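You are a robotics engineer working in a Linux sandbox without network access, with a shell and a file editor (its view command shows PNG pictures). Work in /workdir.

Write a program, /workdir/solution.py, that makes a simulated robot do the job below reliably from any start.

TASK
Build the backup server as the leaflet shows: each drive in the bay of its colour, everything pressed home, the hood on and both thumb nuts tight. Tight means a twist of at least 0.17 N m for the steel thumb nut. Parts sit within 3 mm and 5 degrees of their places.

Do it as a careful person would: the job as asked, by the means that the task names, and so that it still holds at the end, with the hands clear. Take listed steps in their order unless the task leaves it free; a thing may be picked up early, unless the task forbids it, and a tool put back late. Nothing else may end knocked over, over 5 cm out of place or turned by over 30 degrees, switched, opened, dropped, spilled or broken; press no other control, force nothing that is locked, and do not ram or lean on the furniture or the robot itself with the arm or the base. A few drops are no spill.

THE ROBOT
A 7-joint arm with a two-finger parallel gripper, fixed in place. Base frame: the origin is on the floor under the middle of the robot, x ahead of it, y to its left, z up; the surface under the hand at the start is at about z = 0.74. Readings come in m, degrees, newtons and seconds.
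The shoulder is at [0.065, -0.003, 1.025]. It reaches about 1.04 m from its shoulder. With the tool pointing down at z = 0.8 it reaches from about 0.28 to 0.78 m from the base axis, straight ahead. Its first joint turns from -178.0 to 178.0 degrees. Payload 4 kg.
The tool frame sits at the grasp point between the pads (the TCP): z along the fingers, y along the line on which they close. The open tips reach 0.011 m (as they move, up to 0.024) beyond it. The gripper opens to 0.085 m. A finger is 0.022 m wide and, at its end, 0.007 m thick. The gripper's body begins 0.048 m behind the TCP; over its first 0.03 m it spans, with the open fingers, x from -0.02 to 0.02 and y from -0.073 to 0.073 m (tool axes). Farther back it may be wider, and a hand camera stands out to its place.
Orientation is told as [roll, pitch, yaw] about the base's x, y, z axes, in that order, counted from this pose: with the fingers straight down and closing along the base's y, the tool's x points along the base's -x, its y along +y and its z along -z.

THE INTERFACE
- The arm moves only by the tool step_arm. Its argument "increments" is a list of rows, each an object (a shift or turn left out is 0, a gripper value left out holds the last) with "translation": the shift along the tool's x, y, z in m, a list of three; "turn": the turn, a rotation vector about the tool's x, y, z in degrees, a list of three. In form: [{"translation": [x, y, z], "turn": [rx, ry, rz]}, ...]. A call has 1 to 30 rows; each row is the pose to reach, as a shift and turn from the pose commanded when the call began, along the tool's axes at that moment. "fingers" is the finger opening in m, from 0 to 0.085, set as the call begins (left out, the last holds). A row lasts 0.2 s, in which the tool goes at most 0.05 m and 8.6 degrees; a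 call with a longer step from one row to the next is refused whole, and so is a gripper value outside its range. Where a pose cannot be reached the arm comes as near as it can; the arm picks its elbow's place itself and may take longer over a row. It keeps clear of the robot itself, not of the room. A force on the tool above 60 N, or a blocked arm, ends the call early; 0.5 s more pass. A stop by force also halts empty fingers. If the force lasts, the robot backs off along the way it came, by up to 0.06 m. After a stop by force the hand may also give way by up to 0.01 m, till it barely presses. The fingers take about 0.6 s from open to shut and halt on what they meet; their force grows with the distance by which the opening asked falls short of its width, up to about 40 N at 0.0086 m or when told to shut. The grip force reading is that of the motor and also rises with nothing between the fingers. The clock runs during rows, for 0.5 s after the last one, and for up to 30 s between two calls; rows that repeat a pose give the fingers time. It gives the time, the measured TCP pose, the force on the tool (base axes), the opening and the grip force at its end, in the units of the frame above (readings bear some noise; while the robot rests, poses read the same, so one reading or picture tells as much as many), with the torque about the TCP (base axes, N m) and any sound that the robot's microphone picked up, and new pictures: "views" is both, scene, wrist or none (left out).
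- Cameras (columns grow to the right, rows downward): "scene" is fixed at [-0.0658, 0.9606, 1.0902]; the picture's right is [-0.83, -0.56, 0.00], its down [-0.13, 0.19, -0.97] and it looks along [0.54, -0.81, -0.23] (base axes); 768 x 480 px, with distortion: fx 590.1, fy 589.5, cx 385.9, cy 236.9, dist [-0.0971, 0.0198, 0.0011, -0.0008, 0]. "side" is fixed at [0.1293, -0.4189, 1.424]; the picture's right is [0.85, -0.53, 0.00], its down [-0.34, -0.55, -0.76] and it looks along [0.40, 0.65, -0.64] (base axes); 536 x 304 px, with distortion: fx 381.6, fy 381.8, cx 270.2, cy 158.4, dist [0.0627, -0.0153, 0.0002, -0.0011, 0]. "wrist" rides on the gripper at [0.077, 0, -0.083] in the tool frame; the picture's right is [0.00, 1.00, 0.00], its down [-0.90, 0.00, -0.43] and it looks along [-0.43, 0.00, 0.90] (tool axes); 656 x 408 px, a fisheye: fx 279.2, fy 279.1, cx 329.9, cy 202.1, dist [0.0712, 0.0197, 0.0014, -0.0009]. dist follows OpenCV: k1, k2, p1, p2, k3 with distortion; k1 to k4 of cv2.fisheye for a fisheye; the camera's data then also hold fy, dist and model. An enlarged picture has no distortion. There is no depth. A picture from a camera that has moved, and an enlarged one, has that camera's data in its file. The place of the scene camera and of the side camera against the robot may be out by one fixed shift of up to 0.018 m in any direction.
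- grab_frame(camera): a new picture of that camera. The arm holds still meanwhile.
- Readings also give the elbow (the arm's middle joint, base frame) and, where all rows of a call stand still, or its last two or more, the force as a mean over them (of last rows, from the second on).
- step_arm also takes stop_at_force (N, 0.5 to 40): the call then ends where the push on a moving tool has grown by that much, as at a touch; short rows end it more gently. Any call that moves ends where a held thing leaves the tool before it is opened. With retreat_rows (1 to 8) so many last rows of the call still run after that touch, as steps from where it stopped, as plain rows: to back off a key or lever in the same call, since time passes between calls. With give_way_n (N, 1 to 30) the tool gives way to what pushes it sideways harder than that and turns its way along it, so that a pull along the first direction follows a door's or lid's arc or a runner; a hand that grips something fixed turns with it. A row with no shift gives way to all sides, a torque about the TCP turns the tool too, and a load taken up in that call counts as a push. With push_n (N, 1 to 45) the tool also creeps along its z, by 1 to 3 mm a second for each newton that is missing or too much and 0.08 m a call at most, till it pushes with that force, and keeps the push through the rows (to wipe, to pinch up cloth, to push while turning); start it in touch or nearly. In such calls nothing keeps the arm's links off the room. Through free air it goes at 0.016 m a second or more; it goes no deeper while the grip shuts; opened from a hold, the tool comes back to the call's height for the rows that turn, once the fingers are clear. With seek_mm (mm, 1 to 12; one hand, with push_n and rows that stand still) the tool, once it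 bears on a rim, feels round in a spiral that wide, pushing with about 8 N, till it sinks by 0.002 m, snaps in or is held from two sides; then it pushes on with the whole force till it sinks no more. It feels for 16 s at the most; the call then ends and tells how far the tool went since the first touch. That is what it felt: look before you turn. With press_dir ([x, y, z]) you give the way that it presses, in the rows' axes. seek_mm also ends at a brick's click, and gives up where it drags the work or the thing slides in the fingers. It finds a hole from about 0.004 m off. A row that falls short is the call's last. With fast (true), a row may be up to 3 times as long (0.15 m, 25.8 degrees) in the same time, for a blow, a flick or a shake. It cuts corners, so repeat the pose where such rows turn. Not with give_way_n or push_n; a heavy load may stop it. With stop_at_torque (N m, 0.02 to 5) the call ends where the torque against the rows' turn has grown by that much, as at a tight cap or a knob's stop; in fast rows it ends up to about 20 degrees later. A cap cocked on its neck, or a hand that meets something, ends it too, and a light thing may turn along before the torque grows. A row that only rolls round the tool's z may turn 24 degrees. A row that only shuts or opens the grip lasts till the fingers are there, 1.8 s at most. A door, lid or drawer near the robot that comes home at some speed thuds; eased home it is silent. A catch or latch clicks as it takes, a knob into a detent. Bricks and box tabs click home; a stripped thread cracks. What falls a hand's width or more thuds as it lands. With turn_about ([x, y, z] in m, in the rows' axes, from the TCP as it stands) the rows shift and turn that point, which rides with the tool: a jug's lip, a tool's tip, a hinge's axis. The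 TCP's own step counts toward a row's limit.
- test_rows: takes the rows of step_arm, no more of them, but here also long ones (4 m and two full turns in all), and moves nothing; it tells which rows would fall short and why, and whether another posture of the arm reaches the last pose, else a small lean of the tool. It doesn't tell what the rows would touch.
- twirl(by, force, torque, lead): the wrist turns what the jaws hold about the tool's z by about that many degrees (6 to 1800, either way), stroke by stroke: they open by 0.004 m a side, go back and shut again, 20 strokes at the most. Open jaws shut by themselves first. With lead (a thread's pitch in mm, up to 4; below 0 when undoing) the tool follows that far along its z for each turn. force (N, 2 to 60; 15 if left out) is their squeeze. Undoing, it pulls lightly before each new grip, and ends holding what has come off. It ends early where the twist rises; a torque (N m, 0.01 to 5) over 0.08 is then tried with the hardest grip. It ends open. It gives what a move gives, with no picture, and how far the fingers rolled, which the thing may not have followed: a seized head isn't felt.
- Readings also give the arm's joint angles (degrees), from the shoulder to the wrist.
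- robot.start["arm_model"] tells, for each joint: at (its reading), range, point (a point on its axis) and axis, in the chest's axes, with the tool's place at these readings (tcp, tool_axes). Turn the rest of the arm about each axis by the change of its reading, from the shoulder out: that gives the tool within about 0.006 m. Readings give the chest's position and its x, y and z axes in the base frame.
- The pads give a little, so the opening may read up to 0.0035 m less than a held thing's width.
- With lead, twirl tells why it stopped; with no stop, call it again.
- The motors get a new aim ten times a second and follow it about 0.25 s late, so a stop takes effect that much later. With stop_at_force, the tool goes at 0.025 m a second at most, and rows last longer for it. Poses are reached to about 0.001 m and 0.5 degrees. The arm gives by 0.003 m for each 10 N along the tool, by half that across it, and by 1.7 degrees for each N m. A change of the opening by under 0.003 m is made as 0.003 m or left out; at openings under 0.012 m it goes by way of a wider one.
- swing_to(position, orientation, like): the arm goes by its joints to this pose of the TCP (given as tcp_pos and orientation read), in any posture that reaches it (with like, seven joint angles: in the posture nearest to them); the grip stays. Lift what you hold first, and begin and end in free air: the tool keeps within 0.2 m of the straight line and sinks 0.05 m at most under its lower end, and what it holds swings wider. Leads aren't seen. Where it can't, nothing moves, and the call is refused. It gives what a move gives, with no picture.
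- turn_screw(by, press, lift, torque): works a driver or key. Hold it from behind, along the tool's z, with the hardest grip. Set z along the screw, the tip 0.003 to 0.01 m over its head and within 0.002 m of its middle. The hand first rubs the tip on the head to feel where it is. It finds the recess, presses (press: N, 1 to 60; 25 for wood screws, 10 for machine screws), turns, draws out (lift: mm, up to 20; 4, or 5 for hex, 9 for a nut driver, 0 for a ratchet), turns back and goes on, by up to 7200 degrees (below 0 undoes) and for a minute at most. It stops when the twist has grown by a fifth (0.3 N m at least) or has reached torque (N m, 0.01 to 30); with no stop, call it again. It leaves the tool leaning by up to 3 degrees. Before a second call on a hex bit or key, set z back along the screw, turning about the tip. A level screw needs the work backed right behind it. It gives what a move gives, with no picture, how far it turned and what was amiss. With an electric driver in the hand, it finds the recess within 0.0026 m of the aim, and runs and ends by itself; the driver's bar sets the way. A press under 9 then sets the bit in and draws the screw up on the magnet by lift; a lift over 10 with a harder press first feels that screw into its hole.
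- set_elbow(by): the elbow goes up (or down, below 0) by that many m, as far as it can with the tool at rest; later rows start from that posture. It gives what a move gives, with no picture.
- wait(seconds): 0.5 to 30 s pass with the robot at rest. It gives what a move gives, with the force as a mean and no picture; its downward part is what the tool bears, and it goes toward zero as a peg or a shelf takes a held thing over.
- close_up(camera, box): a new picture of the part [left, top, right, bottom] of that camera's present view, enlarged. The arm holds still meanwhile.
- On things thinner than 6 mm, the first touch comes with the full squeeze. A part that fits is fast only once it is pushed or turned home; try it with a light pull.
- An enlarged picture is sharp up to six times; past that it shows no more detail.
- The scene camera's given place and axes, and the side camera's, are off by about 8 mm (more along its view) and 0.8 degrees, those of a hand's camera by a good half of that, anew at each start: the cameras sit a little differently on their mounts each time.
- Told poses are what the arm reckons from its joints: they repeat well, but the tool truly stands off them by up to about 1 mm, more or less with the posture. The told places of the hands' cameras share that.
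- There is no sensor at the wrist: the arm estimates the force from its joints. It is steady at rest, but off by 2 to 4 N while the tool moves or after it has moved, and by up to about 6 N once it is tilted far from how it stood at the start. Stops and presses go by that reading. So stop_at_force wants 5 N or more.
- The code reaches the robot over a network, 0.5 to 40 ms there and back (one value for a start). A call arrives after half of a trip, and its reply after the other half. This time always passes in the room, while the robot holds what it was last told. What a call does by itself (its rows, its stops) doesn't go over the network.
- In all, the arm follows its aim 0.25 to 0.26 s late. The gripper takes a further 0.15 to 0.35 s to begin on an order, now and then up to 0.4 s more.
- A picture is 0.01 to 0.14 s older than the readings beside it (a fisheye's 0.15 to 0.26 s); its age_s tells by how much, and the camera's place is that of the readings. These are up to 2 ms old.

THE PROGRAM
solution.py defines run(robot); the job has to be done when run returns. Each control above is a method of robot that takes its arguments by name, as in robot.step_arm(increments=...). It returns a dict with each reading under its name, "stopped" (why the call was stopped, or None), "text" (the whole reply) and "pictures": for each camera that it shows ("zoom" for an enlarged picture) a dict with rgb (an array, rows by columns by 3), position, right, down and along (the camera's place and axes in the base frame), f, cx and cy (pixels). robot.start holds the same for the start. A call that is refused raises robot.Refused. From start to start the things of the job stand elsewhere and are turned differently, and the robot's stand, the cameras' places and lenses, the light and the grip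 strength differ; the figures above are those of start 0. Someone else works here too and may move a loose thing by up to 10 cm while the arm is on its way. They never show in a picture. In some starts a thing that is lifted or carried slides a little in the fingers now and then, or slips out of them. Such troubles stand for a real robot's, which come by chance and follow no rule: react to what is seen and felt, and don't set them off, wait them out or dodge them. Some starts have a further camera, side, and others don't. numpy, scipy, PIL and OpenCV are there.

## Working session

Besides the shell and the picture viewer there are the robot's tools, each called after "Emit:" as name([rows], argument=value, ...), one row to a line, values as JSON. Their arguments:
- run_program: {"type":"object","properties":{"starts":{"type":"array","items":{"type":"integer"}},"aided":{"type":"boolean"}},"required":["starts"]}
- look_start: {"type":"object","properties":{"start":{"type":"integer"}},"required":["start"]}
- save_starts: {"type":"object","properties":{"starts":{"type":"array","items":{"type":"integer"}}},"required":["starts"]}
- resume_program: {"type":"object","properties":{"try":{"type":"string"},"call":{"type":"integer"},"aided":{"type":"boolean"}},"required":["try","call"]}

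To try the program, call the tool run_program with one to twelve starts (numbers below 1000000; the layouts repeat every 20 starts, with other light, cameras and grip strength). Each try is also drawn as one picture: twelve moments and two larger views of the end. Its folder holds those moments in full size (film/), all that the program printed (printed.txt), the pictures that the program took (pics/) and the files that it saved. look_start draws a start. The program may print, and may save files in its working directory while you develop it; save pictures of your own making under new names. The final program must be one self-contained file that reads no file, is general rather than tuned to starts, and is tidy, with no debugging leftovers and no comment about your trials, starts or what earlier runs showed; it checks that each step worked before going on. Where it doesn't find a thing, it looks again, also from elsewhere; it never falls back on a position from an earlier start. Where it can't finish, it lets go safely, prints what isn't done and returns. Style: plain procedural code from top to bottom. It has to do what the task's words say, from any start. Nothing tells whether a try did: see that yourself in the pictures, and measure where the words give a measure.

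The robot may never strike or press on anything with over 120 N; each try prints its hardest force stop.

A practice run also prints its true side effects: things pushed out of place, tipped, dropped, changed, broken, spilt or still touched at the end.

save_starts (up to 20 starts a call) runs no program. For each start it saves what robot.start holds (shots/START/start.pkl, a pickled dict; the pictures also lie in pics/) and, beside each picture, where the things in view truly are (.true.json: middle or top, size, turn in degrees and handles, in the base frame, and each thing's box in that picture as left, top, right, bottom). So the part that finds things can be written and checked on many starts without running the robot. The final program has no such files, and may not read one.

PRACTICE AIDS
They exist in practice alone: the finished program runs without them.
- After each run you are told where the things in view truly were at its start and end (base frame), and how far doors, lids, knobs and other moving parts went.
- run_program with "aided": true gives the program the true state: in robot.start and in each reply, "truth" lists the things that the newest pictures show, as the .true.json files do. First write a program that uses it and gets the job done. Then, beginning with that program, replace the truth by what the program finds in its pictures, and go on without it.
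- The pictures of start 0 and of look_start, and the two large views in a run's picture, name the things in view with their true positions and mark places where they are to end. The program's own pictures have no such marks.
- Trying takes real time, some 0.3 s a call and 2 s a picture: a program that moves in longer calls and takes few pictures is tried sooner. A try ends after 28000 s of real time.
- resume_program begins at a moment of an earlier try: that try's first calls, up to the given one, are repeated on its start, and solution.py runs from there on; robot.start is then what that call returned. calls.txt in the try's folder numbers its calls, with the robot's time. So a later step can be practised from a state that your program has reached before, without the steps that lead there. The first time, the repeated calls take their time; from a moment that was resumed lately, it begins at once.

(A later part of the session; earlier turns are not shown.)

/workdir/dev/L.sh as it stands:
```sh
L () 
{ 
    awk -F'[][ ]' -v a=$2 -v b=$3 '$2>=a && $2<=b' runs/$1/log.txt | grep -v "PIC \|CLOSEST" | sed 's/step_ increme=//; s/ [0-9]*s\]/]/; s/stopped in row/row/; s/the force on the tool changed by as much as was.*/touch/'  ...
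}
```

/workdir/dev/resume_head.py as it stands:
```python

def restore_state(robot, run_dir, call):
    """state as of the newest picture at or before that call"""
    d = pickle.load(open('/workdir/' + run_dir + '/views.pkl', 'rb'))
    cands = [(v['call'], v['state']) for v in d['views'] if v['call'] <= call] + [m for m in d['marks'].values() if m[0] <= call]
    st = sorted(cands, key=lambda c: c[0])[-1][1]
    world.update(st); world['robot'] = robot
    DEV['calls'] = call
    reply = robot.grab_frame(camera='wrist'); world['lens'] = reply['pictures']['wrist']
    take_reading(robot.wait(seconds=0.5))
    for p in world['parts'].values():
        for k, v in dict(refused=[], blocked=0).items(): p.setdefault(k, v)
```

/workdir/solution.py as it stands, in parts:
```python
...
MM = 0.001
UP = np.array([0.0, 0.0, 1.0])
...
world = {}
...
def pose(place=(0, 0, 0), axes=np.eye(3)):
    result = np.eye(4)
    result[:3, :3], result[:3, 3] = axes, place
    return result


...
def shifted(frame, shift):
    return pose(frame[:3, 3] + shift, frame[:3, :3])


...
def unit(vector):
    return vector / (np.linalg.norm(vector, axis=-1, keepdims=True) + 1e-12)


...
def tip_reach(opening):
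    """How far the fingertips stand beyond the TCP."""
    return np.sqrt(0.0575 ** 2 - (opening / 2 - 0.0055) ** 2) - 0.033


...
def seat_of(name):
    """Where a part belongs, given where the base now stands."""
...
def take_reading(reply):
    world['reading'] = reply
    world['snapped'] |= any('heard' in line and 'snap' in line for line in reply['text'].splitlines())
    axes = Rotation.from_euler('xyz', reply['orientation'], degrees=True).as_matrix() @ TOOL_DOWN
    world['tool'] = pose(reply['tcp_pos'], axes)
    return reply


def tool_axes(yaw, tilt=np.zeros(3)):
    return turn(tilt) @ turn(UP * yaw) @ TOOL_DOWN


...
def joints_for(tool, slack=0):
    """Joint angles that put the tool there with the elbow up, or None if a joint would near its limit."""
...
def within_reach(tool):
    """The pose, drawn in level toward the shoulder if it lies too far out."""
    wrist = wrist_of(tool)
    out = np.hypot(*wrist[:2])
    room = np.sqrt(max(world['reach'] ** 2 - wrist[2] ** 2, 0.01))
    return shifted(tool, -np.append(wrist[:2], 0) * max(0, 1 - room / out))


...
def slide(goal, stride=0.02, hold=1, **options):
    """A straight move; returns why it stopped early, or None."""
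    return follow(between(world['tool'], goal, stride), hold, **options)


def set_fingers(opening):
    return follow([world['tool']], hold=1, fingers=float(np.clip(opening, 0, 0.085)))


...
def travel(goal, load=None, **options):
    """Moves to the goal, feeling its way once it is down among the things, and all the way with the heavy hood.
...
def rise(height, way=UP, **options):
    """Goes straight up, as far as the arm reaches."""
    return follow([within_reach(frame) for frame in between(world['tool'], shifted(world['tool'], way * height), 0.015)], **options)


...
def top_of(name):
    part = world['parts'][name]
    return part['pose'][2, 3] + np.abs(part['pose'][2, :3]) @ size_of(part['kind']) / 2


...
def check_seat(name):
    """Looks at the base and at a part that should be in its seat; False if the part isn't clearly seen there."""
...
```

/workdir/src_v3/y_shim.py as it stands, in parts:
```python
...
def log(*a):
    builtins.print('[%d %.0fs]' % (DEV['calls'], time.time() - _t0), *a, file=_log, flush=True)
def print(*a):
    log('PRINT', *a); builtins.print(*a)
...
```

```bash
cd /workdir; . dev/L.sh; L 025_start97 378 396 260; echo; L 025_start89 405 480 300
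```

```text
[379]    20 fingers=0.085 t1058 [ 498.2  371.9 1056.6] [-4.5, -5.6, -178.2] F [0.2, 0.8, 1.8] w85.3 J [37, 40, 1, 47, -8, 95, -35]  
[380] FOLLOW_BASE [560.7 279.7 748.2] y0.1 t[-0.  0.] ERR [ 0.7 -0.3  0.2] dyaw 0.1 tilt 0/0 
[380] CHECK_SEAT near nut True h -0.1 ERR [ 0.6 -0.4  0.4] dyaw 28.5 tilt 0/0 
[380] === DONE near nut
[380] === INSTALL far nut
[380] CHECK_SEAT far nut False  
[381]    23 fingers=0.085 t1064 [296.9 213.3 962.1] [16.7, -6.7, -58.8] F [0.4, 0.1, 0.7] w85.3 J [33, -1, -21, 128, 18, 41, 56]  
[383]    20 fingers=0.085 t1068 [347.8 235.2 969.4] [-10.5, -13.4, -147.3] F [1.7, 0.3, 1.1] w85.3 J [27, 23, -6, 95, -8, 76, 2]  
[384] RECOGNISE far nut 0.95 [334.9 273.4 749.1] y13.9 t[  0.2 -13.7] ERR [ 0.9 -0.6  0.1] dyaw -26.1 tilt 14/14 
[384] PLAN far nut ('cost 0.9', '[330.5 275.4 772.3] y-121.8 t[ -5.8 -10. ]', 'w 23 open 37', 'twist 0', 'None') 2s
[385]    2 fingers=0.0374 t1072 [347.8 235.2 969.5] [-10.5, -13.4, -147.3] F [1.7, 0.3, 1.0] w38.0 J [27, 23, -6, 95, -8, 76, 2]  
[386]    9 t1075 [323.8 279.8 968.3] [11.5, 0.6, -121.5] F [0.8, 0.5, 0.4] w38.0 J [47, 15, -11, 106, 17, 60, -8]  
[387]    5 stop_at=12.0 t1082 [324.4 277.9 808.4] [11.6, 0.1, -122.1] F [1.4, 0.4, 1.7] w38.0 J [53, 32, -3, 119, 26, 32, -20]  
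[388] STILL_THERE far nut True ERR [ 0.9 -0.6  0.1] dyaw -26.1 tilt 14/14 
[389]    3 stop_at=9.0 t1084 [330.6 275.6 772.8] [11.6, 0.2, -121.6] F [0.8, 0.1, 1.5] w38.0 J [54, 36, 0, 120, 28, 26, -22]  
[390]    2 fingers=0.0 t1085 [330.6 275.4 772.7] [11.5, 0.7, -121.6] F [0.1, -0.6, 1.9] w22.5 J [54, 36, 0, 120, 28, 25, -22]  
[391]    4 stop_at=20.0 t1087 [330.8 276.1 802.7] [11.5, 0.7, -121.6] F [-0.2, 1.1, -0.7] w22.5 J [52, 32, -3, 119, 26, 30, -20]  
[391] PICK_UP far nut ok 
[392]    15 t1089 [330.1 276.1 921.3] [11.7, 0.6, -121.6] F [0.6, 1.1, -0.2] w0.0 J [48, 19, -9, 111, 19, 51, -10] row 4: the held thing left the tool; the commanded pose is  ['heard: thud']
[392] BRING_OVER_SEAT far nut FAILED ERR [  0.5  -0.1 148.8] dyaw -25.9 tilt 14/14 
[393]    2 fingers=0.006 t1090 [330.2 276.2 921.2] [11.8, 0.5, -121.6] F [0.5, 1.0, 0.1] w6.0 J [48, 19, -9, 111, 19, 51, -10]  ['heard: thud, thud']
[394]    4 stop_at=12.0 t1092 [323.  280.1 960.6] [11.8, 0.5, -121.6] F [2.0, 0.5, 1.7] w6.0 J [48, 15, -10, 107, 17, 58, -8]  
[395]    12 fingers=0.085 t1096 [ 558.2  132.7 1021.3] [16.8, 39.6, -112.5] F [0.8, -4.2, -1.3] w85.3 J [-39, 18, -48, 113, -31, 23, 84]  

[405]    twirl by=1800.0 force=15.0 torque=0.25 lead=1.0 t1144 [768.2 172.2 932.3] [-5.2, 6.7, 154.2] F [-0.6, -2.0, 2.8] w0.0 J [15, 61, 6, 27, -6, 84, -38] the grip shut on nothing ['fingers rolled: 456.0', 'strokes: 4']
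[406]    2 fingers=0.036 t1146 [768.  172.1 931.6] [-5.2, 6.7, 154.2] F [-1.2, -3.1, 2.1] w36.0 J [15, 61, 6, 27, -6, 84, -38]  
[407]    4 stop_at=12.0 t1148 [756.4 169.5 971.5] [-5.2, 6.7, 154.2] F [-2.9, -1.7, 0.6] w36.0 J [15, 58, 6, 26, -6, 88, -38]  
[407] TIGHTEN far nut False 
[408]    8 fingers=0.085 t1151 [ 675.1  208.3 1021.1] [-6.0, 32.5, 152.1] F [-3.6, -1.4, 2.2] w85.2 J [42, 33, 21, 77, 15, 48, -60]  
[410]    11 fingers=0.085 t1154 [ 760.6  162.9 1041.5] [-4.6, 17.2, -177.8] F [-0.4, -0.5, 1.1] w85.2 J [12, 48, 0, 37, -2, 78, -9]  
[411] FOLLOW_BASE [711.1 279.4 746.5] y1.0 t[0. 0.] ERR [-0.9  0.4 -1.5] dyaw 0.0 tilt 0/0 
[411] CHECK_SEAT far nut True h 5.5 ERR [0.3 0.4 1.7] dyaw -56.9 tilt 1/0 
[412]    2 fingers=0.036 t1156 [ 760.6  162.9 1041.5] [-4.5, 17.2, -177.8] F [-0.4, -0.5, 1.2] w36.5 J [12, 48, 0, 37, -2, 78, -9]  
[413]    9 t1159 [765.1 173.2 944.8] [0.1, 8.4, -166.2] F [0.8, -2.1, 0.3] w36.5 J [14, 61, 0, 25, 0, 86, 0]  
[414]    2 stop_at=9.0 t1160 [769.  174.3 925.8] [0.1, 8.4, -166.2] F [-0.3, -3.3, 1.3] w36.5 J [14, 62, 0, 27, 0, 83, 0]  
[415]    twirl by=1800.0 force=15.0 torque=0.25 lead=1.0 t1205 [771.  171.8 930.5] [-3.1, 8.1, 174.8] F [-0.2, -1.7, 0.7] w0.0 J [13, 62, 0, 26, -1, 84, -18] the grip shut on nothing ['fingers rolled: 430.0', 'strokes: 4']
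[416]    2 fingers=0.036 t1207 [771.  171.7 930.4] [-3.1, 8.1, 174.8] F [-0.9, -1.2, 0.4] w36.0 J [13, 62, 0, 26, -1, 84, -18]  
[417]    4 stop_at=12.0 t1210 [758.5 169.2 969.3] [-3.1, 8.1, 174.8] F [-0.4, -0.9, 0.6] w36.0 J [13, 59, 0, 26, -1, 87, -18]  
[417] TIGHTEN far nut False 
[418]    8 fingers=0.085 t1214 [ 669.6  174.7 1020.7] [-4.5, 32.8, 173.0] F [-3.2, -1.4, 2.1] w85.2 J [26, 26, 8, 88, 11, 36, -33]  
[420]    11 fingers=0.085 t1216 [ 764.9  167.7 1041.8] [-1.8, 16.6, -156.3] F [-0.7, -1.7, -0.1] w85.2 J [9, 52, -8, 29, 1, 84, 11]  
[421] FOLLOW_BASE [714.4 277.2 750.2] y2.6 t[ 0. -0.] ERR [-0.6  0.2  2.2] dyaw 0.6 tilt 0/0 
[421] CHECK_SEAT far nut False  
[422]    7 fingers=0.085 t1220 [ 661.7  125.  1031. ] [0.5, 23.3, -155.6] F [-0.7, -3.3, 1.5] w85.2 J [2, 28, -10, 78, 0, 52, 14]  
[424]    7 fingers=0.085 t1222 [ 762.6  180.6 1047.4] [4.3, 15.7, -154.2] F [-1.0, -2.7, 0.5] w85.2 J [14, 52, -5, 27, 6, 85, 9]  
[425] RECOGNISE far nut 0.97 [780.2 174.  899.9] y-16.3 t[0.2 0.8] ERR [0.2 0.  0.9] dyaw 26.7 tilt 1/0 
[426]    2 fingers=0.036 t1224 [ 762.5  180.5 1047.5] [4.3, 15.7, -154.2] F [-1.0, -2.8, 0.5] w35.5 J [14, 52, -5, 27, 6, 85, 9]  
[427]    10 t1227 [771.3 173.2 942.7] [0.0, 9.2, -166.5] F [-0.1, -3.7, 0.6] w35.5 J [13, 61, -4, 25, 4, 85, -1]  
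[428]    2 stop_at=9.0 t1228 [775.6 173.3 923.5] [0.0, 9.2, -166.5] F [-0.5, -1.7, 1.5] w35.5 J [13, 62, -4, 26, 4, 82, -1]  
[429]    twirl by=1800.0 force=15.0 torque=0.25 lead=1.0 t1260 [776.1 172.1 930.7] [-2.3, 9.5, -178.5] F [-1.9, -2.8, 1.8] w0.0 J [13, 62, -2, 27, 1, 82, -12] the grip shut on nothing ['fingers rolled: 250.0', 'strokes: 3']
[430]    2 fingers=0.036 t1261 [776.1 172.1 930.6] [-2.3, 9.5, -178.5] F [-1.8, -2.2, 1.0] w36.0 J [13, 62, -2, 27, 1, 82, -12]  
[431]    4 stop_at=12.0 t1263 [764.7 169.4 970.5] [-2.3, 9.6, -178.5] F [-2.2, -2.2, 0.5] w36.0 J [13, 59, -2, 26, 1, 86, -12]  
[431] TIGHTEN far nut False 
[432]    8 fingers=0.085 t1267 [ 675.3  177.7 1019.9] [2.8, 33.1, -177.0] F [-1.0, -3.0, 1.5] w85.2 J [27, 27, 7, 86, 15, 38, -29]  
[434]    7 fingers=0.085 t1269 [ 767.8  168.7 1042. ] [-2.3, 16.5, -178.8] F [-2.0, -2.6, 0.9] w85.2 J [14, 52, 0, 29, 2, 83, -12]  
[435] FOLLOW_BASE [715.5 276.7 748.7] y2.6 t[-0. -0.] ERR [ 0.5 -0.3  0.7] dyaw -0.4 tilt 0/0 
[435] CHECK_SEAT far nut True h 1.4 ERR [ 0.9  0.2 -0.5] dyaw -86.4 tilt 1/0 
[436]    2 fingers=0.036 t1271 [ 767.7  168.7 1042.2] [-2.3, 16.5, -178.8] F [-2.1, -2.6, 0.9] w35.5 J [14, 51, 0, 29, 2, 83, -12]  
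[437]    9 t1274 [773.6 172.9 940.8] [0.1, 9.6, -166.5] F [-1.6, -2.6, 0.5] w35.5 J [13, 61, -2, 25, 2, 84, 0]  
[438]    2 stop_at=9.0 t1275 [775.7 173.5 921.7] [0.1, 9.6, -166.5] F [-1.7, -2.4, 1.0] w35.5 J [13, 62, -2, 28, 2, 81, -1]  
[439]    twirl by=1800.0 force=15.0 torque=0.25 lead=1.0 t1321 [777.2 172.6 928.7] [-3.4, 8.7, 171.5] F [-1.0, -3.0, 1.5] w0.0 J [14, 62, 1, 25, -1, 84, -22] the grip shut on nothing ['fingers rolled: 430.0', 'strokes: 4']
[440]    2 fingers=0.036 t1322 [777.2 172.6 928.6] [-3.4, 8.7, 171.5] F [0.1, -4.2, 1.5] w36.0 J [14, 62, 1, 25, -1, 84, -22]  
[441]    4 stop_at=12.0 t1325 [763.2 169.  968.9] [-3.4, 8.7, 171.5] F [-1.3, -2.9, -0.2] w36.0 J [14, 59, 1, 25, -1, 86, -22]  
[441] TIGHTEN far nut False 
[442]    8 fingers=0.085 t1327 [ 678.2  172.5 1020.9] [-8.2, 31.8, 168.6] F [-0.3, -2.2, 0.9] w85.2 J [24, 26, 7, 86, 8, 36, -33]  
[444]    7 fingers=0.085 t1330 [ 767.8  161.9 1042. ] [-5.6, 16.1, 168.8] F [-0.6, -2.1, 2.5] w85.2 J [14, 50, 2, 31, 0, 81, -23]  
[445] FOLLOW_BASE [717.9 275.5 748.5] y4.0 t[ 0. -0.] ERR [-0.2 -0.6  0.5] dyaw 0.0 tilt 0/0 
[445] CHECK_SEAT far nut True h 0.5 ERR [ 0.7  0.6 -0.3] dyaw 4.9 tilt 1/0 
[445] PLAN far nut ('cost 0.9', '[781.6 175.9 919.7] y160.8 t[ -3.9 -14.5]', 'w 23 open 37', 'twist 30', 'None') 1s
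[446]    2 fingers=0.0374 t1333 [ 767.7  161.9 1042. ] [-5.6, 16.1, 168.8] F [-0.6, -2.1, 2.5] w37.7 J [14, 50, 2, 31, 0, 81, -23]  
[447]    7 t1335 [781.6 175.2 951.4] [-1.3, 15.0, 160.8] F [0.4, -2.5, 1.1] w37.7 J [18, 58, 6, 31, 2, 78, -35]  
[448] STILL_THERE far nut True ERR [ 0.7  0.6 -0.3] dyaw 4.9 tilt 1/0 
[449]    3 stop_at=9.0 t1338 [781.8 176.  919.5] [-0.9, 15.0, 160.5] F [-1.1, -1.0, 2.2] w37.7 J [19, 59, 7, 35, 2, 73, -36]  
[450]    2 fingers=0.0 t1339 [781.6 175.8 919.6] [-0.8, 15.0, 160.5] F [-1.3, -1.2, 2.3] w22.3 J [19, 59, 7, 35, 2, 73, -36]  
[451]    4 stop_at=20.0 t1341 [780.  174.4 920. ] [0.1, 13.5, 160.7] F [-3.0, -1.2, 2.0] w22.3 J [18, 61, 7, 31, 2, 77, -35] row 4: the arm was blocked; the commanded pose is now the m 
[452]    2 fingers=0.0283 t1342 [780.1 174.4 920.6] [0.1, 13.6, 160.7] F [-1.8, 1.5, 2.4] w28.3 J [18, 61, 7, 31, 2, 77, -35]  
[453]    4 stop_at=12.0 t1345 [775.5 173.1 959.9] [0.1, 13.5, 160.7] F [-1.0, -2.5, 1.2] w28.3 J [18, 60, 7, 26, 2, 83, -35]  
[453] PICK_UP far nut FAILED 
[454]    7 fingers=0.085 t1348 [ 686.4  207.  1020. ] [-1.4, 33.3, 160.2] F [-2.2, -0.6, 2.1] w85.2 J [39, 34, 17, 75, 17, 49, -54]  
[456]    11 fingers=0.085 t1350 [ 772.8  154.5 1040.9] [-7.3, 18.3, -172.2] F [-1.5, -1.8, 2.6] w85.2 J [8, 49, -5, 35, -2, 77, -1]  
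[457] FOLLOW_BASE [716.5 274.9 747. ] y3.6 t[0. 0.] ERR [-0.5 -0.1 -1. ] dyaw 0.6 tilt 0/0 
[457] CHECK_SEAT far nut True h 1.6 ERR [0.6 0.  0.8] dyaw 4.0 tilt 1/0 
[458]    2 fingers=0.036 t1353 [ 772.7  154.6 1041. ] [-7.3, 18.3, -172.2] F [-1.5, -1.8, 2.6] w36.5 J [8, 49, -5, 35, -2, 77, -1]  
[459]    8 t1355 [774.  171.4 941.2] [0.0, 9.5, -166.6] F [-1.1, -3.0, 0.8] w36.5 J [13, 62, -2, 25, 2, 84, 0]  
[460]    3 stop_at=9.0 t1356 [777.7 172.7 921.4] [0.0, 9.4, -166.6] F [-1.3, -1.0, 0.5] w36.5 J [13, 63, -2, 26, 2, 82, -1]  
[461]    twirl by=1800.0 force=15.0 torque=0.25 lead=1.0 t1390 [780.6 170.9 927.8] [-3.0, 9.1, 174.7] F [-0.1, -2.9, 1.8] w0.0 J [13, 63, 1, 24, -1, 84, -18] the grip shut on nothing ['fingers rolled: 250.0', 'strokes: 3']
[462]    2 fingers=0.036 t1391 [780.5 170.9 927.5] [-3.0, 9.1, 174.7] F [1.0, -3.7, 0.6] w36.0 J [13, 63, 1, 24, -1, 84, -18]  
[463]    4 stop_at=12.0 t1393 [765.  166.9 967.8] [-3.1, 9.2, 174.7] F [-2.1, -0.8, 0.6] w36.0 J [13, 59, 0, 26, 0, 86, -18]  
[463] TIGHTEN far nut False 
[464]    8 fingers=0.085 t1396 [ 679.7  178.8 1020.6] [-2.6, 33.1, 174.1] F [-2.8, -1.6, 2.2] w85.2 J [28, 28, 9, 85, 12, 38, -34]  
[466]    7 fingers=0.085 t1399 [ 771.7  148.8 1039.7] [-10.2, 15.5, 171.0] F [-1.2, -3.3, 0.6] w85.2 J [9, 49, -1, 34, -4, 78, -17]  
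[467] FOLLOW_BASE [719.7 273.7 747.1] y4.8 t[0. 0.] ERR [ 0.7 -0.3 -0.9] dyaw -0.2 tilt 0/0 
[467] CHECK_SEAT far nut True h 0.8 ERR [0.7 0.3 1. ] dyaw -88.6 tilt 1/0 
[468]    2 fingers=0.036 t1401 [ 771.7  148.8 1039.9] [-10.2, 15.6, 171.0] F [-1.2, -3.3, 0.7] w36.5 J [9, 49, -1, 34, -4, 78, -17]  
[469]    10 t1404 [778.4 172.1 940. ] [0.0, 10.3, -166.5] F [-1.7, -2.0, 0.5] w36.5 J [13, 61, -1, 25, 1, 83, 0]  
[470]    3 stop_at=9.0 t1405 [784.2 173.2 920.1] [0.0, 10.3, -166.5] F [0.0, -3.4, 0.9] w36.5 J [13, 63, -1, 25, 1, 81, 0]  
[471]    twirl by=1800.0 force=15.0 torque=0.25 lead=1.0 t1433 [784.9 172.4 921.7] [-3.5, 9.8, 171.3] F [-0.4, -1.5, -0.1] w34.3 J [14, 63, 2, 25, -1, 82, -22] the twist at the wrist rose to the torque asked for ['fingers rolled: 191.0', 'strokes: 4']
[472]    2 fingers=0.036 t1435 [784.9 172.4 921.6] [-3.5, 9.8, 171.3] F [-0.5, -1.5, -0.1] w37.2 J [14, 63, 2, 25, -1, 82, -22]  
[473]    4 stop_at=12.0 t1437 [772.  169.1 961.6] [-3.5, 9.8, 171.3] F [0.1, -2.5, 1.2] w37.2 J [14, 60, 2, 25, -1, 85, -21]  
[473] TIGHTEN far nut True 
[474]    7 fingers=0.085 t1440 [ 686.8  167.2 1022.3] [-10.1, 31.1, 167.7] F [-2.2, -4.3, 2.9] w85.2 J [21, 27, 5, 85, 5, 36, -30]  
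[476]    7 fingers=0.085 t1443 [ 775.4  168.  1041.2] [-3.6, 16.5, 169.3] F [-1.7, -1.2, 1.6] w85.2 J [16, 54, 4, 25, 0, 85, -24]  
[477] FOLLOW_BASE [719.3 273.1 749.4] y4.9 t[0. 0.] ERR [ 0.3 -0.9  1.4] dyaw -0.1 tilt 0/0 
[477] CHECK_SEAT far nut True h -1.6 ERR [ 0.4  0.2 -1.4] dyaw -27.7 tilt 0/0 
[477] === DONE far nut
[478]    5 t1445 [ 748.3  160.6 1091.2] [-3.6, 16.5, 169.3] F [-0.5, -1.5, 2.1] w85.2 J [16, 49, 4, 26, 0, 89, -24]  
[478] PRINT The server is built.
[478] END
```

```bash
cd /workdir; grep -n "slip\|SLIP" -r dev/*.py | head -5; grep -h -A1 "left the tool" runs/02[345]_start*/log.txt | grep "left the tool" | cut -c1-230; cat > /tmp/t1.py <<'EOF'

def _run(robot):
    restore_state(robot,'runs/025_start97',391)
    def show():
        r = robot.grab_frame(camera='scene')
        builtins.print(r.get('clock'), [(np.round(t['centre'],3).tolist(), t['tilt']) for t in r['truth'] if 'nut' in t['name'] and t['centre'][2] < 0.89])
    show()
    print(rise(0.04, hold=0), world['tool'][:3,3], world['reading']['grip_width']); show()
    print(rise(0.04, hold=0), world['tool'][:3,3], world['reading']['grip_width']); show()
    print(rise(0.04, hold=0), world['tool'][:3,3], world['reading']['grip_width']); show()
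    for k in range(6):
        robot.wait(seconds=0.5); show()
EOF
cat src/[a-m]_*.py src/y_shim.py dev/resume_head.py /tmp/t1.py > solution.py
```

```text
dev/sum.py:11:            elif 'left the tool' in t: out.append('SLIP@'+c)
[367 1180s]    step_ increme=17 t850 [ 546.   -30.  1052.7] [0.2, 0.3, -179.8] F [-0.2, -1.4, -1.7] w0.0 J [27, 30, 53, 75, -23, 86, 24] stopped in row 7: the held thing left the tool; the commanded pose is  ['heard: thud']
[125 568s]    step_ increme=11 t319 [407.8 328.6 944.2] [-0.3, -0.1, 135.3] F [-0.3, -1.5, -0.9] w0.0 J [64, 30, 31, 90, -17, 65, -73] stopped in row 5: the held thing left the tool; the commanded pose is  
[71 342s]    step_ increme=4 stop_at=20.0 t184 [485.1 451.7 813.5] [0.2, 0.2, -90.0] F [0.5, -0.6, 0.8] w0.0 J [42, 55, -9, 64, 9, 62, 38] stopped in row 3: the held thing left the tool; the commanded pose is  
[201 757s]    step_ increme=4 stop_at=20.0 t476 [549.9 -33.9 859.9] [0.0, 0.0, 179.9] F [1.8, -0.5, -0.5] w0.0 J [-7, 36, -4, 93, 3, 51, 1] stopped in row 3: the held thing left the tool; the commanded pose is  
[407 1356s]    step_ increme=11 t950 [577.5 295.7 960.9] [-0.3, -0.2, -121.7] F [-2.1, -0.8, 1.1] w0.0 J [24, 44, -13, 57, 9, 80, 24] stopped in row 9: the held thing left the tool; the commanded pose is  ['heard: thud']
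[247 868s]    step_ increme=4 stop_at=20.0 t553 [544.6   7.9 878.2] [0.5, -0.1, 180.0] F [-0.2, 1.3, -0.9] w0.0 J [13, 34, 18, 94, -12, 54, 9] stopped in row 4: the held thing left the tool; the commanded pose is  
[335 1141s]    step_ increme=22 stop_at=15.0 t763 [531.6 583.4 942.8] [-30.6, 33.7, -108.7] F [0.2, 2.3, 1.3] w0.0 J [27, 69, -36, 30, -10, 76, 44] stopped in row 21: the held thing left the tool; the commanded pose is 
[218 811s]    step_ increme=12 t525 [ 646.4 -144.3  989.5] [-0.1, 0.0, -179.7] F [0.5, 0.1, -0.2] w0.0 J [-14, 44, 0, 52, 0, 85, 14] stopped in row 4: the held thing left the tool; the commanded pose is  
[317 1100s]    step_ increme=4 stop_at=20.0 t746 [ 645.8 -238.9  878.5] [0.1, 0.1, -179.8] F [0.9, 0.9, -0.6] w0.0 J [-18, 52, 11, 56, -9, 73, 28] stopped in row 4: the held thing left the tool; the commanded pose is  
[185 733s]    step_ increme=11 t460 [399.8  15.5 977.6] [0.2, 0.2, -179.8] F [-0.9, 0.2, 0.4] w0.0 J [10, 9, 8, 111, -1, 61, -1] stopped in row 4: the held thing left the tool; the commanded pose is  
[392 1641s]    step_ increme=15 t1089 [330.1 276.1 921.3] [11.7, 0.6, -121.6] F [0.6, 1.1, -0.2] w0.0 J [48, 19, -9, 111, 19, 51, -10] stopped in row 4: the held thing left the tool; the commanded pose is  ['heard: thud']
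```

View /workdir/runs/025_start97/film.png

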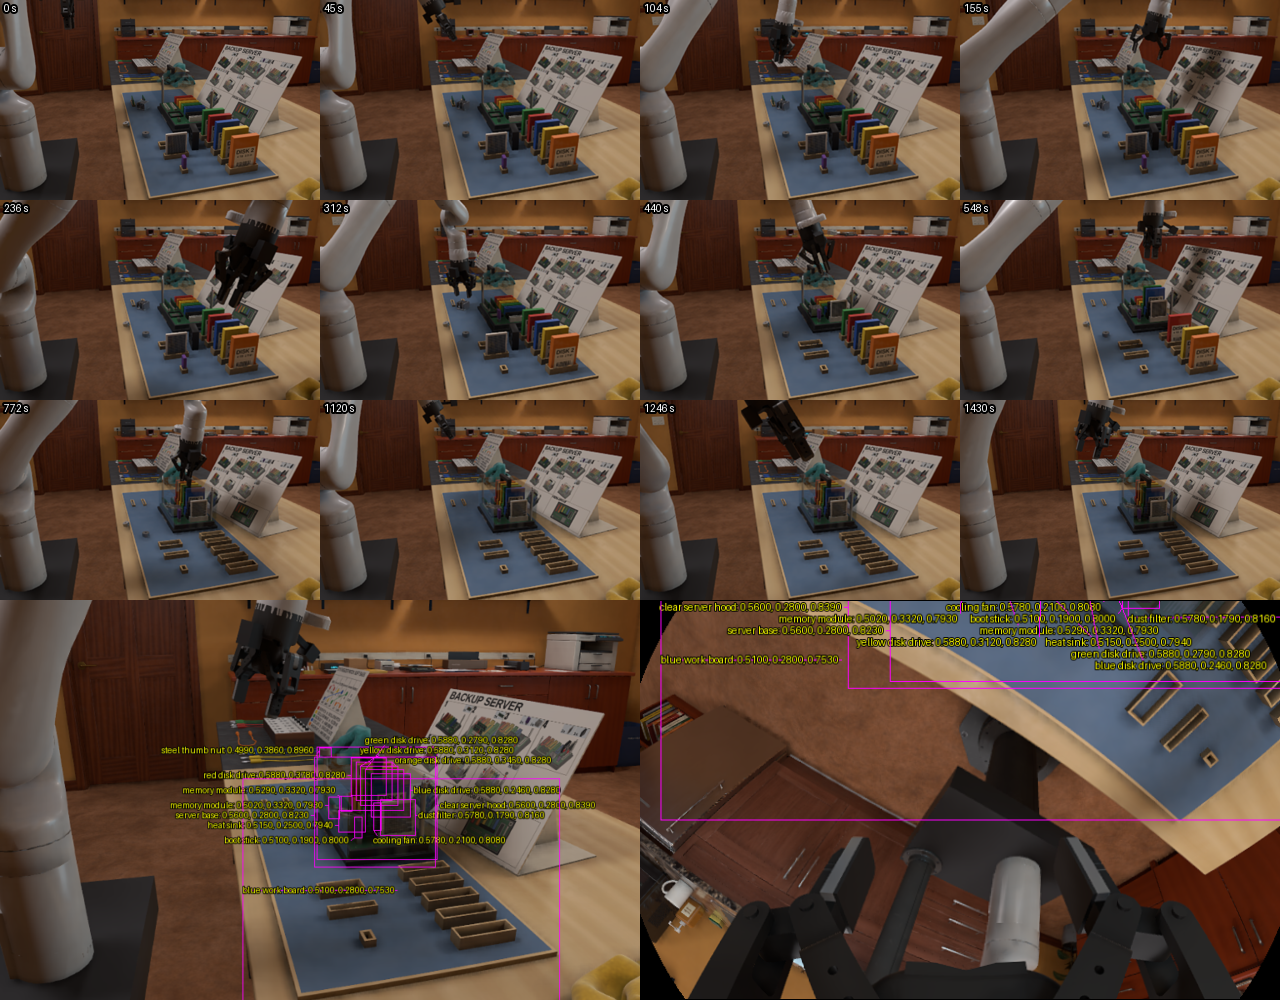

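```bash
cd /workdir; . dev/L.sh; L 025_start89 392 405 260; cat > /tmp/t1.py <<'EOF'

def _run(robot):
    restore_state(robot,'runs/025_start89',401)
    name='far nut'
    check_seat(name)
    def show():
        r = robot.grab_frame(camera='wrist')
        log('TRUTH', [(t['name'][-4:], (np.array(t['centre'])*1000).tolist(), t['yaw']) for t in r['truth'] if 'nut' in t['name'] and t['centre'][0] > 0.7 or 'base' in t['name']])
    spot = np.append(seat_of(name)[:2, 3], top_of(name) - 8 * MM)
    inward = unit(np.cross(UP, spot - world['shoulder']))
    yaw = np.degrees(np.arctan2(*(spot - world['shoulder'])[1::-1])) + 180
    for lean in np.arange(0, 15, 0.5):
        axes = tool_axes(yaw, -inward * lean)
        tool = pose(spot - axes[:, 2] * tip_reach(0.0235), axes)
        if joints_for(tool) is not None:
            break
    set_fingers(0.036)
    stop = travel(within_reach(shifted(tool, UP * 0.02))) or slide(tool, stop_at_force=9)
    show()
    for k in range(24):
        r = take_reading(robot.twirl(by=100, force=15, torque=0.25, lead=1.0))
        if k % 3 == 2 or r['stopped']: show()
        if r['stopped']: break
        tool = shifted(tool, -UP * MM * 100 / 360)
        slide(tool, fingers=0.036)
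EOF
cat src/[a-m]_*.py src/y_shim.py dev/resume_head.py /tmp/t1.py > solution.py
```

```text
[392]    2 stop_at=12.0 t1071 [770.3 170.9 934.2] [0.0, 15.0, -119.6] F [-1.2, -2.5, 1.4] w24.0 J [6, 60, -11, 30, -2, 80, 50]  
[393]    5 stop_at=7.0 t1072 [770.4 171.3 929. ] [0.0, 15.0, -120.1] F [-0.5, -3.7, 1.4] w24.0 J [6, 60, -11, 31, -2, 79, 50] row 5: touch
[394]    10 push_n=8.0 seek_mm=4.0 t1081 [768.7 168.8 924.8] [0.0, 16.4, -120.0] F [-0.7, -1.6, 2.3] w24.0 J [5, 59, -11, 36, -3, 75, 51] row 10: it sank and bears again, or is held from two sides; ['the tool went since the first touch: [-0.0016, -0.0023, -0.0
[395]    6 push_n=2.0 give_wa=2.0 t1083 [768.7 168.8 924.8] [0.0, 16.4, -120.0] F [-1.2, -2.1, 1.7] w24.0 J [5, 59, -11, 36, -3, 75, 51]  
[395] INSERT far nut True fast False [-1.2 -1.8  5.3] 
[396]    2 fingers=0.03 t1084 [768.7 168.8 924.9] [0.0, 16.4, -120.0] F [-1.0, -2.2, 1.8] w29.5 J [5, 59, -11, 36, -3, 75, 51]  
[397]    4 stop_at=12.0 t1086 [768.8 168.8 964.9] [0.1, 16.4, -120.0] F [-0.5, -2.3, -0.3] w29.5 J [5, 59, -11, 29, -3, 82, 50]  
[398]    7 fingers=0.085 t1089 [ 698.2  112.6 1025.5] [15.1, 27.5, -114.5] F [-3.7, -2.9, 2.4] w84.7 J [-9, 31, -18, 78, -8, 45, 61]  
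[400]    15 fingers=0.085 t1093 [ 760.   189.8 1040.7] [5.8, 17.1, -176.1] F [-2.0, -3.3, 0.5] w85.2 J [22, 53, 10, 27, 2, 85, -14]  
[401] FOLLOW_BASE [712.4 279.8 748.1] y0.0 t[0. 0.] ERR [ 2.4 -0.2  0.1] dyaw 0.0 tilt 0/0 
[401] CHECK_SEAT far nut True h 6.1 ERR [0.6 0.1 0.3] dyaw 26.0 tilt 1/0 
[402]    2 fingers=0.036 t1095 [ 759.7  189.9 1040. ] [5.8, 17.1, -176.1] F [-1.3, -3.6, 0.2] w36.5 J [22, 52, 10, 28, 2, 85, -14]  
[403]    9 t1098 [764.5 173.2 946.7] [-0.1, 8.4, -166.2] F [-2.7, -1.5, 2.2] w36.5 J [14, 60, 4, 26, -4, 86, 1]  
[404]    3 stop_at=9.0 t1099 [769.5 173.1 925.2] [-0.1, 8.4, -166.2] F [-1.0, -1.8, 0.9] w36.0 J [14, 62, 4, 27, -4, 83, 1]  
[405]    twirl by=1800.0 force=15.0 torque=0.25 lead=1.0 t1144 [768.2 172.2 932.3] [-5.2, 6.7, 154.2] F [-0.6, -2.0, 2.8] w0.0 J [15, 61, 6, 27, -6, 84, -38] the grip shut on nothing ['fingers rolled: 456.0', 'strokes: 4']
```

Emit:
resume_program(try="runs/025_start89", call=401, aided=true)

```text
start 89: the program ran to its end; ended at 1376 s after 65 calls; force stops 0; side effects: none; picture: runs/026_start89/film.png
truly, at the start (base frame, m): cooling fan middle [0.583, 0.172, 0.778], turned -163.0 degrees; dust filter middle [0.6, 0.015, 0.785], turned -90.0 degrees; clear server hood middle [0.74, 0.61, 0.825], turned -175.0 degrees; memory module middle [0.585, 0.5, 0.763], turned -90.0 degrees; memory module middle [0.535, 0.5, 0.763], turned -90.0 degrees; heat sink middle [0.57, 0.61, 0.764], turned -90.0 degrees; boot stick middle [0.6, -0.055, 0.77], turned -90.0 degrees; red disk drive middle [0.745, 0.053, 0.798], turned -90.0 degrees; orange disk drive middle [0.745, -0.088, 0.798], turned -90.0 degrees; yellow disk drive middle [0.745, -0.041, 0.798], turned -90.0 degrees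; green disk drive middle [0.745, 0.1, 0.798], turned -90.0 degrees; blue disk drive middle [0.745, 0.006, 0.798], turned -90.0 degrees; steel thumb nut middle [0.52, 0.292, 0.755], turned 51.0 degrees; steel thumb nut middle [0.65, 0.051, 0.755], turned -36.0 degrees
truly, at the end (base frame, m): cooling fan middle [0.728, 0.21, 0.808], turned -90.0 degrees; dust filter middle [0.729, 0.179, 0.816], turned -90.0 degrees; clear server hood middle [0.71, 0.28, 0.839], turned -90.0 degrees; memory module middle [0.679, 0.332, 0.793], turned -91.0 degrees; memory module middle [0.652, 0.332, 0.793], turned -90.0 degrees; heat sink middle [0.665, 0.25, 0.794], turned -90.0 degrees; boot stick middle [0.66, 0.19, 0.8], turned -89.0 degrees; red disk drive middle [0.738, 0.378, 0.828], turned -90.0 degrees; orange disk drive middle [0.738, 0.345, 0.828], turned -90.0 degrees; yellow disk drive middle [0.738, 0.312, 0.828], turned -90.0 degrees; green disk drive middle [0.738, 0.279, 0.828], turned -90.0 degrees; blue disk drive middle [0.738, 0.246, 0.828], turned -89.0 degrees; steel thumb nut middle [0.771, 0.174, 0.896], turned 49.0 degrees; steel thumb nut middle [0.649, 0.386, 0.896], turned 11.0 degrees; server base middle [0.71, 0.28, 0.823], turned -90.0 degrees; blue work board middle [0.66, 0.28, 0.753], turned -90.0 degrees
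```

```bash
cd /workdir; cut -c1-250 runs/026_start89/log.txt | grep -v "PIC \|CLOSEST" | sed 's/by=100.0 force=15.0 torque=0.25 lead=1.0//; s/step_ increme=//' | grep -v "fingers=0.036" | tail -45
```

```text
[403 1398s]    wait seconds=0.5 t1094 [ 759.9  189.8 1041. ] [5.8, 17.1, -176.1] F [-2.0, -3.3, 0.6] w85.2 J [22, 53, 10, 27, 2, 85, -14]  
[404 1400s]    7 fingers=0.085 t1096 [ 669.2  182.4 1020.5] [5.8, 32.6, -174.6] F [-1.7, -0.9, 2.4] w85.2 J [34, 27, 15, 85, 12, 39, -26]  
[406 1402s]    7 fingers=0.085 t1099 [ 760.6  163.2 1040.7] [-4.5, 17.2, -177.9] F [-1.2, -2.1, 2.3] w84.7 J [14, 48, 4, 37, -5, 78, -8]  
[407 1403s] FOLLOW_BASE [710.3 280.  747.1] y-0.0 t[0. 0.] ERR [ 0.3 -0.  -0.9] dyaw -0.0 tilt 0/0 
[407 1404s] CHECK_SEAT far nut True h 6.9 ERR [0.5 0.2 1.1] dyaw 33.8 tilt 1/0 
[409 1407s]    9 t1103 [762.4 172.4 947. ] [-0.5, 7.9, -166.3] F [-0.7, -1.0, 0.4] w36.5 J [14, 61, 3, 25, -4, 86, 1]  
[410 1408s]    3 stop_at=9.0 t1105 [766.4 174.6 927.3] [0.2, 8.0, -166.2] F [-1.2, -3.0, 1.2] w36.5 J [15, 62, 4, 27, -3, 84, 1]  
[411 1409s] TRUTH [(' nut', [771.0, 174.0, 902.0], 59.0), ('base', [710.0, 280.0, 823.0], -90.0)]
[412 1423s]    twirl  t1112 [769.5 176.1 928.2] [-7.7, -1.2, 94.0] F [-2.0, -2.2, 1.0] w36.0 J [17, 63, 15, 24, -14, 86, -97]  ['fingers rolled: 100.0', 'strokes: 2']
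[414 1443s]    twirl  t1124 [769.8 175.1 927.8] [-7.7, -1.2, 93.8] F [-1.8, -2.8, 1.1] w34.8 J [17, 63, 15, 24, -14, 86, -97]  ['fingers rolled: 100.0', 'strokes: 2']
[416 1466s]    twirl  t1135 [769.3 176.  926.1] [-7.8, -1.7, 93.9] F [-0.2, -1.1, 1.5] w33.6 J [16, 63, 14, 25, -14, 85, -97]  ['fingers rolled: 100.0', 'strokes: 2']
[417 1466s] TRUTH [(' nut', [771.0, 174.0, 901.0], 116.0), ('base', [710.0, 280.0, 823.0], -90.0)]
[419 1484s]    twirl  t1146 [768.8 175.  927. ] [-7.9, -1.4, 93.9] F [-0.8, -3.7, 0.4] w35.5 J [17, 62, 14, 26, -13, 85, -97]  ['fingers rolled: 100.0', 'strokes: 2']
[421 1504s]    twirl  t1157 [768.7 175.9 926.8] [-8.0, -1.1, 93.8] F [-0.5, -1.7, 0.6] w35.3 J [17, 62, 14, 26, -13, 85, -97]  ['fingers rolled: 100.0', 'strokes: 2']
[423 1525s]    twirl  t1168 [769.6 175.5 925.2] [-8.1, -1.5, 94.0] F [-0.4, -2.9, 1.0] w35.5 J [16, 62, 14, 26, -13, 84, -97]  ['fingers rolled: 100.0', 'strokes: 2']
[424 1526s] TRUTH [(' nut', [771.0, 174.0, 900.0], -154.0), ('base', [710.0, 280.0, 823.0], -90.0)]
[426 1543s]    twirl  t1179 [770.  176.  926.7] [-7.9, -1.4, 94.0] F [-1.0, -3.6, 1.7] w35.5 J [16, 63, 13, 24, -12, 85, -97]  ['fingers rolled: 100.0', 'strokes: 2']
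[428 1561s]    twirl  t1190 [769.2 175.9 924.4] [-7.5, -1.5, 94.0] F [-1.1, -1.1, -0.7] w35.5 J [16, 63, 13, 24, -12, 86, -97]  ['fingers rolled: 100.0', 'strokes: 2']
[430 1586s]    twirl  t1202 [768.6 175.6 925.3] [-7.9, -1.5, 93.8] F [-1.5, -1.7, 0.3] w35.3 J [16, 62, 13, 26, -12, 84, -97]  ['fingers rolled: 100.0', 'strokes: 2']
[431 1587s] TRUTH [(' nut', [771.0, 174.0, 899.0], -64.0), ('base', [710.0, 280.0, 823.0], -90.0)]
[433 1603s]    twirl  t1213 [769.4 175.3 924.8] [-8.0, -1.0, 94.1] F [-2.4, -2.9, 2.4] w35.5 J [16, 62, 13, 25, -12, 85, -97]  ['fingers rolled: 100.0', 'strokes: 2']
[435 1621s]    twirl  t1224 [769.2 176.1 925.2] [-7.6, -1.3, 93.8] F [1.0, -1.9, 1.0] w35.5 J [16, 63, 13, 24, -12, 86, -97]  ['fingers rolled: 100.0', 'strokes: 2']
[437 1641s]    twirl  t1235 [768.8 175.1 924.3] [-7.8, -1.4, 93.7] F [-0.4, -3.4, 1.1] w35.5 J [16, 62, 13, 26, -12, 85, -97]  ['fingers rolled: 100.0', 'strokes: 2']
[438 1642s] TRUTH [(' nut', [771.0, 174.0, 899.0], 26.0), ('base', [710.0, 280.0, 823.0], -90.0)]
[440 1659s]    twirl  t1246 [768.7 175.6 923.5] [-7.8, -1.3, 94.0] F [-1.0, -2.4, 0.2] w35.5 J [16, 62, 13, 26, -12, 85, -97]  ['fingers rolled: 100.0', 'strokes: 2']
[442 1674s]    twirl  t1257 [769.  174.8 924.3] [-7.8, -1.7, 94.0] F [-1.9, -2.2, -0.3] w35.3 J [16, 62, 13, 26, -12, 84, -97]  ['fingers rolled: 100.0', 'strokes: 2']
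[444 1694s]    twirl  t1269 [769.1 175.8 923.4] [-7.9, -1.4, 94.3] F [-1.2, -2.7, 0.9] w35.5 J [16, 62, 13, 26, -12, 84, -97]  ['fingers rolled: 100.0', 'strokes: 2']
[445 1695s] TRUTH [(' nut', [771.0, 174.0, 898.0], 116.0), ('base', [710.0, 280.0, 823.0], -90.0)]
[447 1716s]    twirl  t1280 [768.7 176.3 923.4] [-8.0, -1.4, 93.9] F [-0.3, -3.6, 0.3] w35.5 J [16, 62, 13, 26, -12, 84, -97]  ['fingers rolled: 100.0', 'strokes: 2']
[449 1735s]    twirl  t1292 [769.  176.2 923.1] [-7.8, -1.2, 93.7] F [0.0, -3.1, 1.9] w35.5 J [16, 63, 13, 26, -12, 85, -97]  ['fingers rolled: 100.0', 'strokes: 2']
[451 1757s]    twirl  t1303 [768.8 175.9 923.2] [-7.8, -1.6, 93.8] F [-0.7, -2.3, 1.6] w35.5 J [16, 62, 13, 26, -12, 84, -97]  ['fingers rolled: 100.0', 'strokes: 2']
[452 1758s] TRUTH [(' nut', [771.0, 174.0, 897.0], -154.0), ('base', [710.0, 280.0, 823.0], -90.0)]
[454 1779s]    twirl  t1314 [769.  175.4 921.6] [-7.8, -1.3, 94.1] F [-1.8, -2.6, 1.5] w35.5 J [16, 62, 13, 26, -12, 84, -97]  ['fingers rolled: 100.0', 'strokes: 2']
[456 1797s]    twirl  t1325 [768.6 174.9 922.5] [-8.0, -1.5, 94.0] F [-1.6, -1.4, 0.9] w35.5 J [16, 62, 13, 27, -12, 83, -97]  ['fingers rolled: 100.0', 'strokes: 2']
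[458 1822s]    twirl  t1336 [769.7 175.4 922.1] [-8.1, -1.2, 93.7] F [0.9, -1.5, 0.9] w35.5 J [16, 62, 13, 26, -12, 84, -97]  ['fingers rolled: 100.0', 'strokes: 2']
[459 1822s] TRUTH [(' nut', [771.0, 174.0, 896.0], -65.0), ('base', [710.0, 280.0, 823.0], -90.0)]
[461 1844s]    twirl  t1348 [770.1 174.8 920.8] [-7.9, -1.4, 94.1] F [-1.0, -2.4, 1.4] w35.5 J [16, 62, 12, 26, -11, 84, -97]  ['fingers rolled: 100.0', 'strokes: 2']
[463 1862s]    twirl  t1359 [769.7 174.7 921.4] [-7.5, -1.2, 94.0] F [-1.1, -1.5, 0.0] w35.5 J [16, 63, 12, 25, -11, 85, -97]  ['fingers rolled: 100.0', 'strokes: 2']
[465 1898s]    twirl  t1376 [769.  172.9 921.4] [-7.6, 1.5, 116.1] F [-1.5, -2.6, 1.0] w35.5 J [15, 62, 10, 26, -9, 84, -75] the twist at the wrist rose to the torque asked for ['fingers rolled: 67.0', 'strokes
[466 1899s] TRUTH [(' nut', [771.0, 174.0, 896.0], 49.0), ('base', [710.0, 280.0, 823.0], -90.0)]
[466 1899s] END
```

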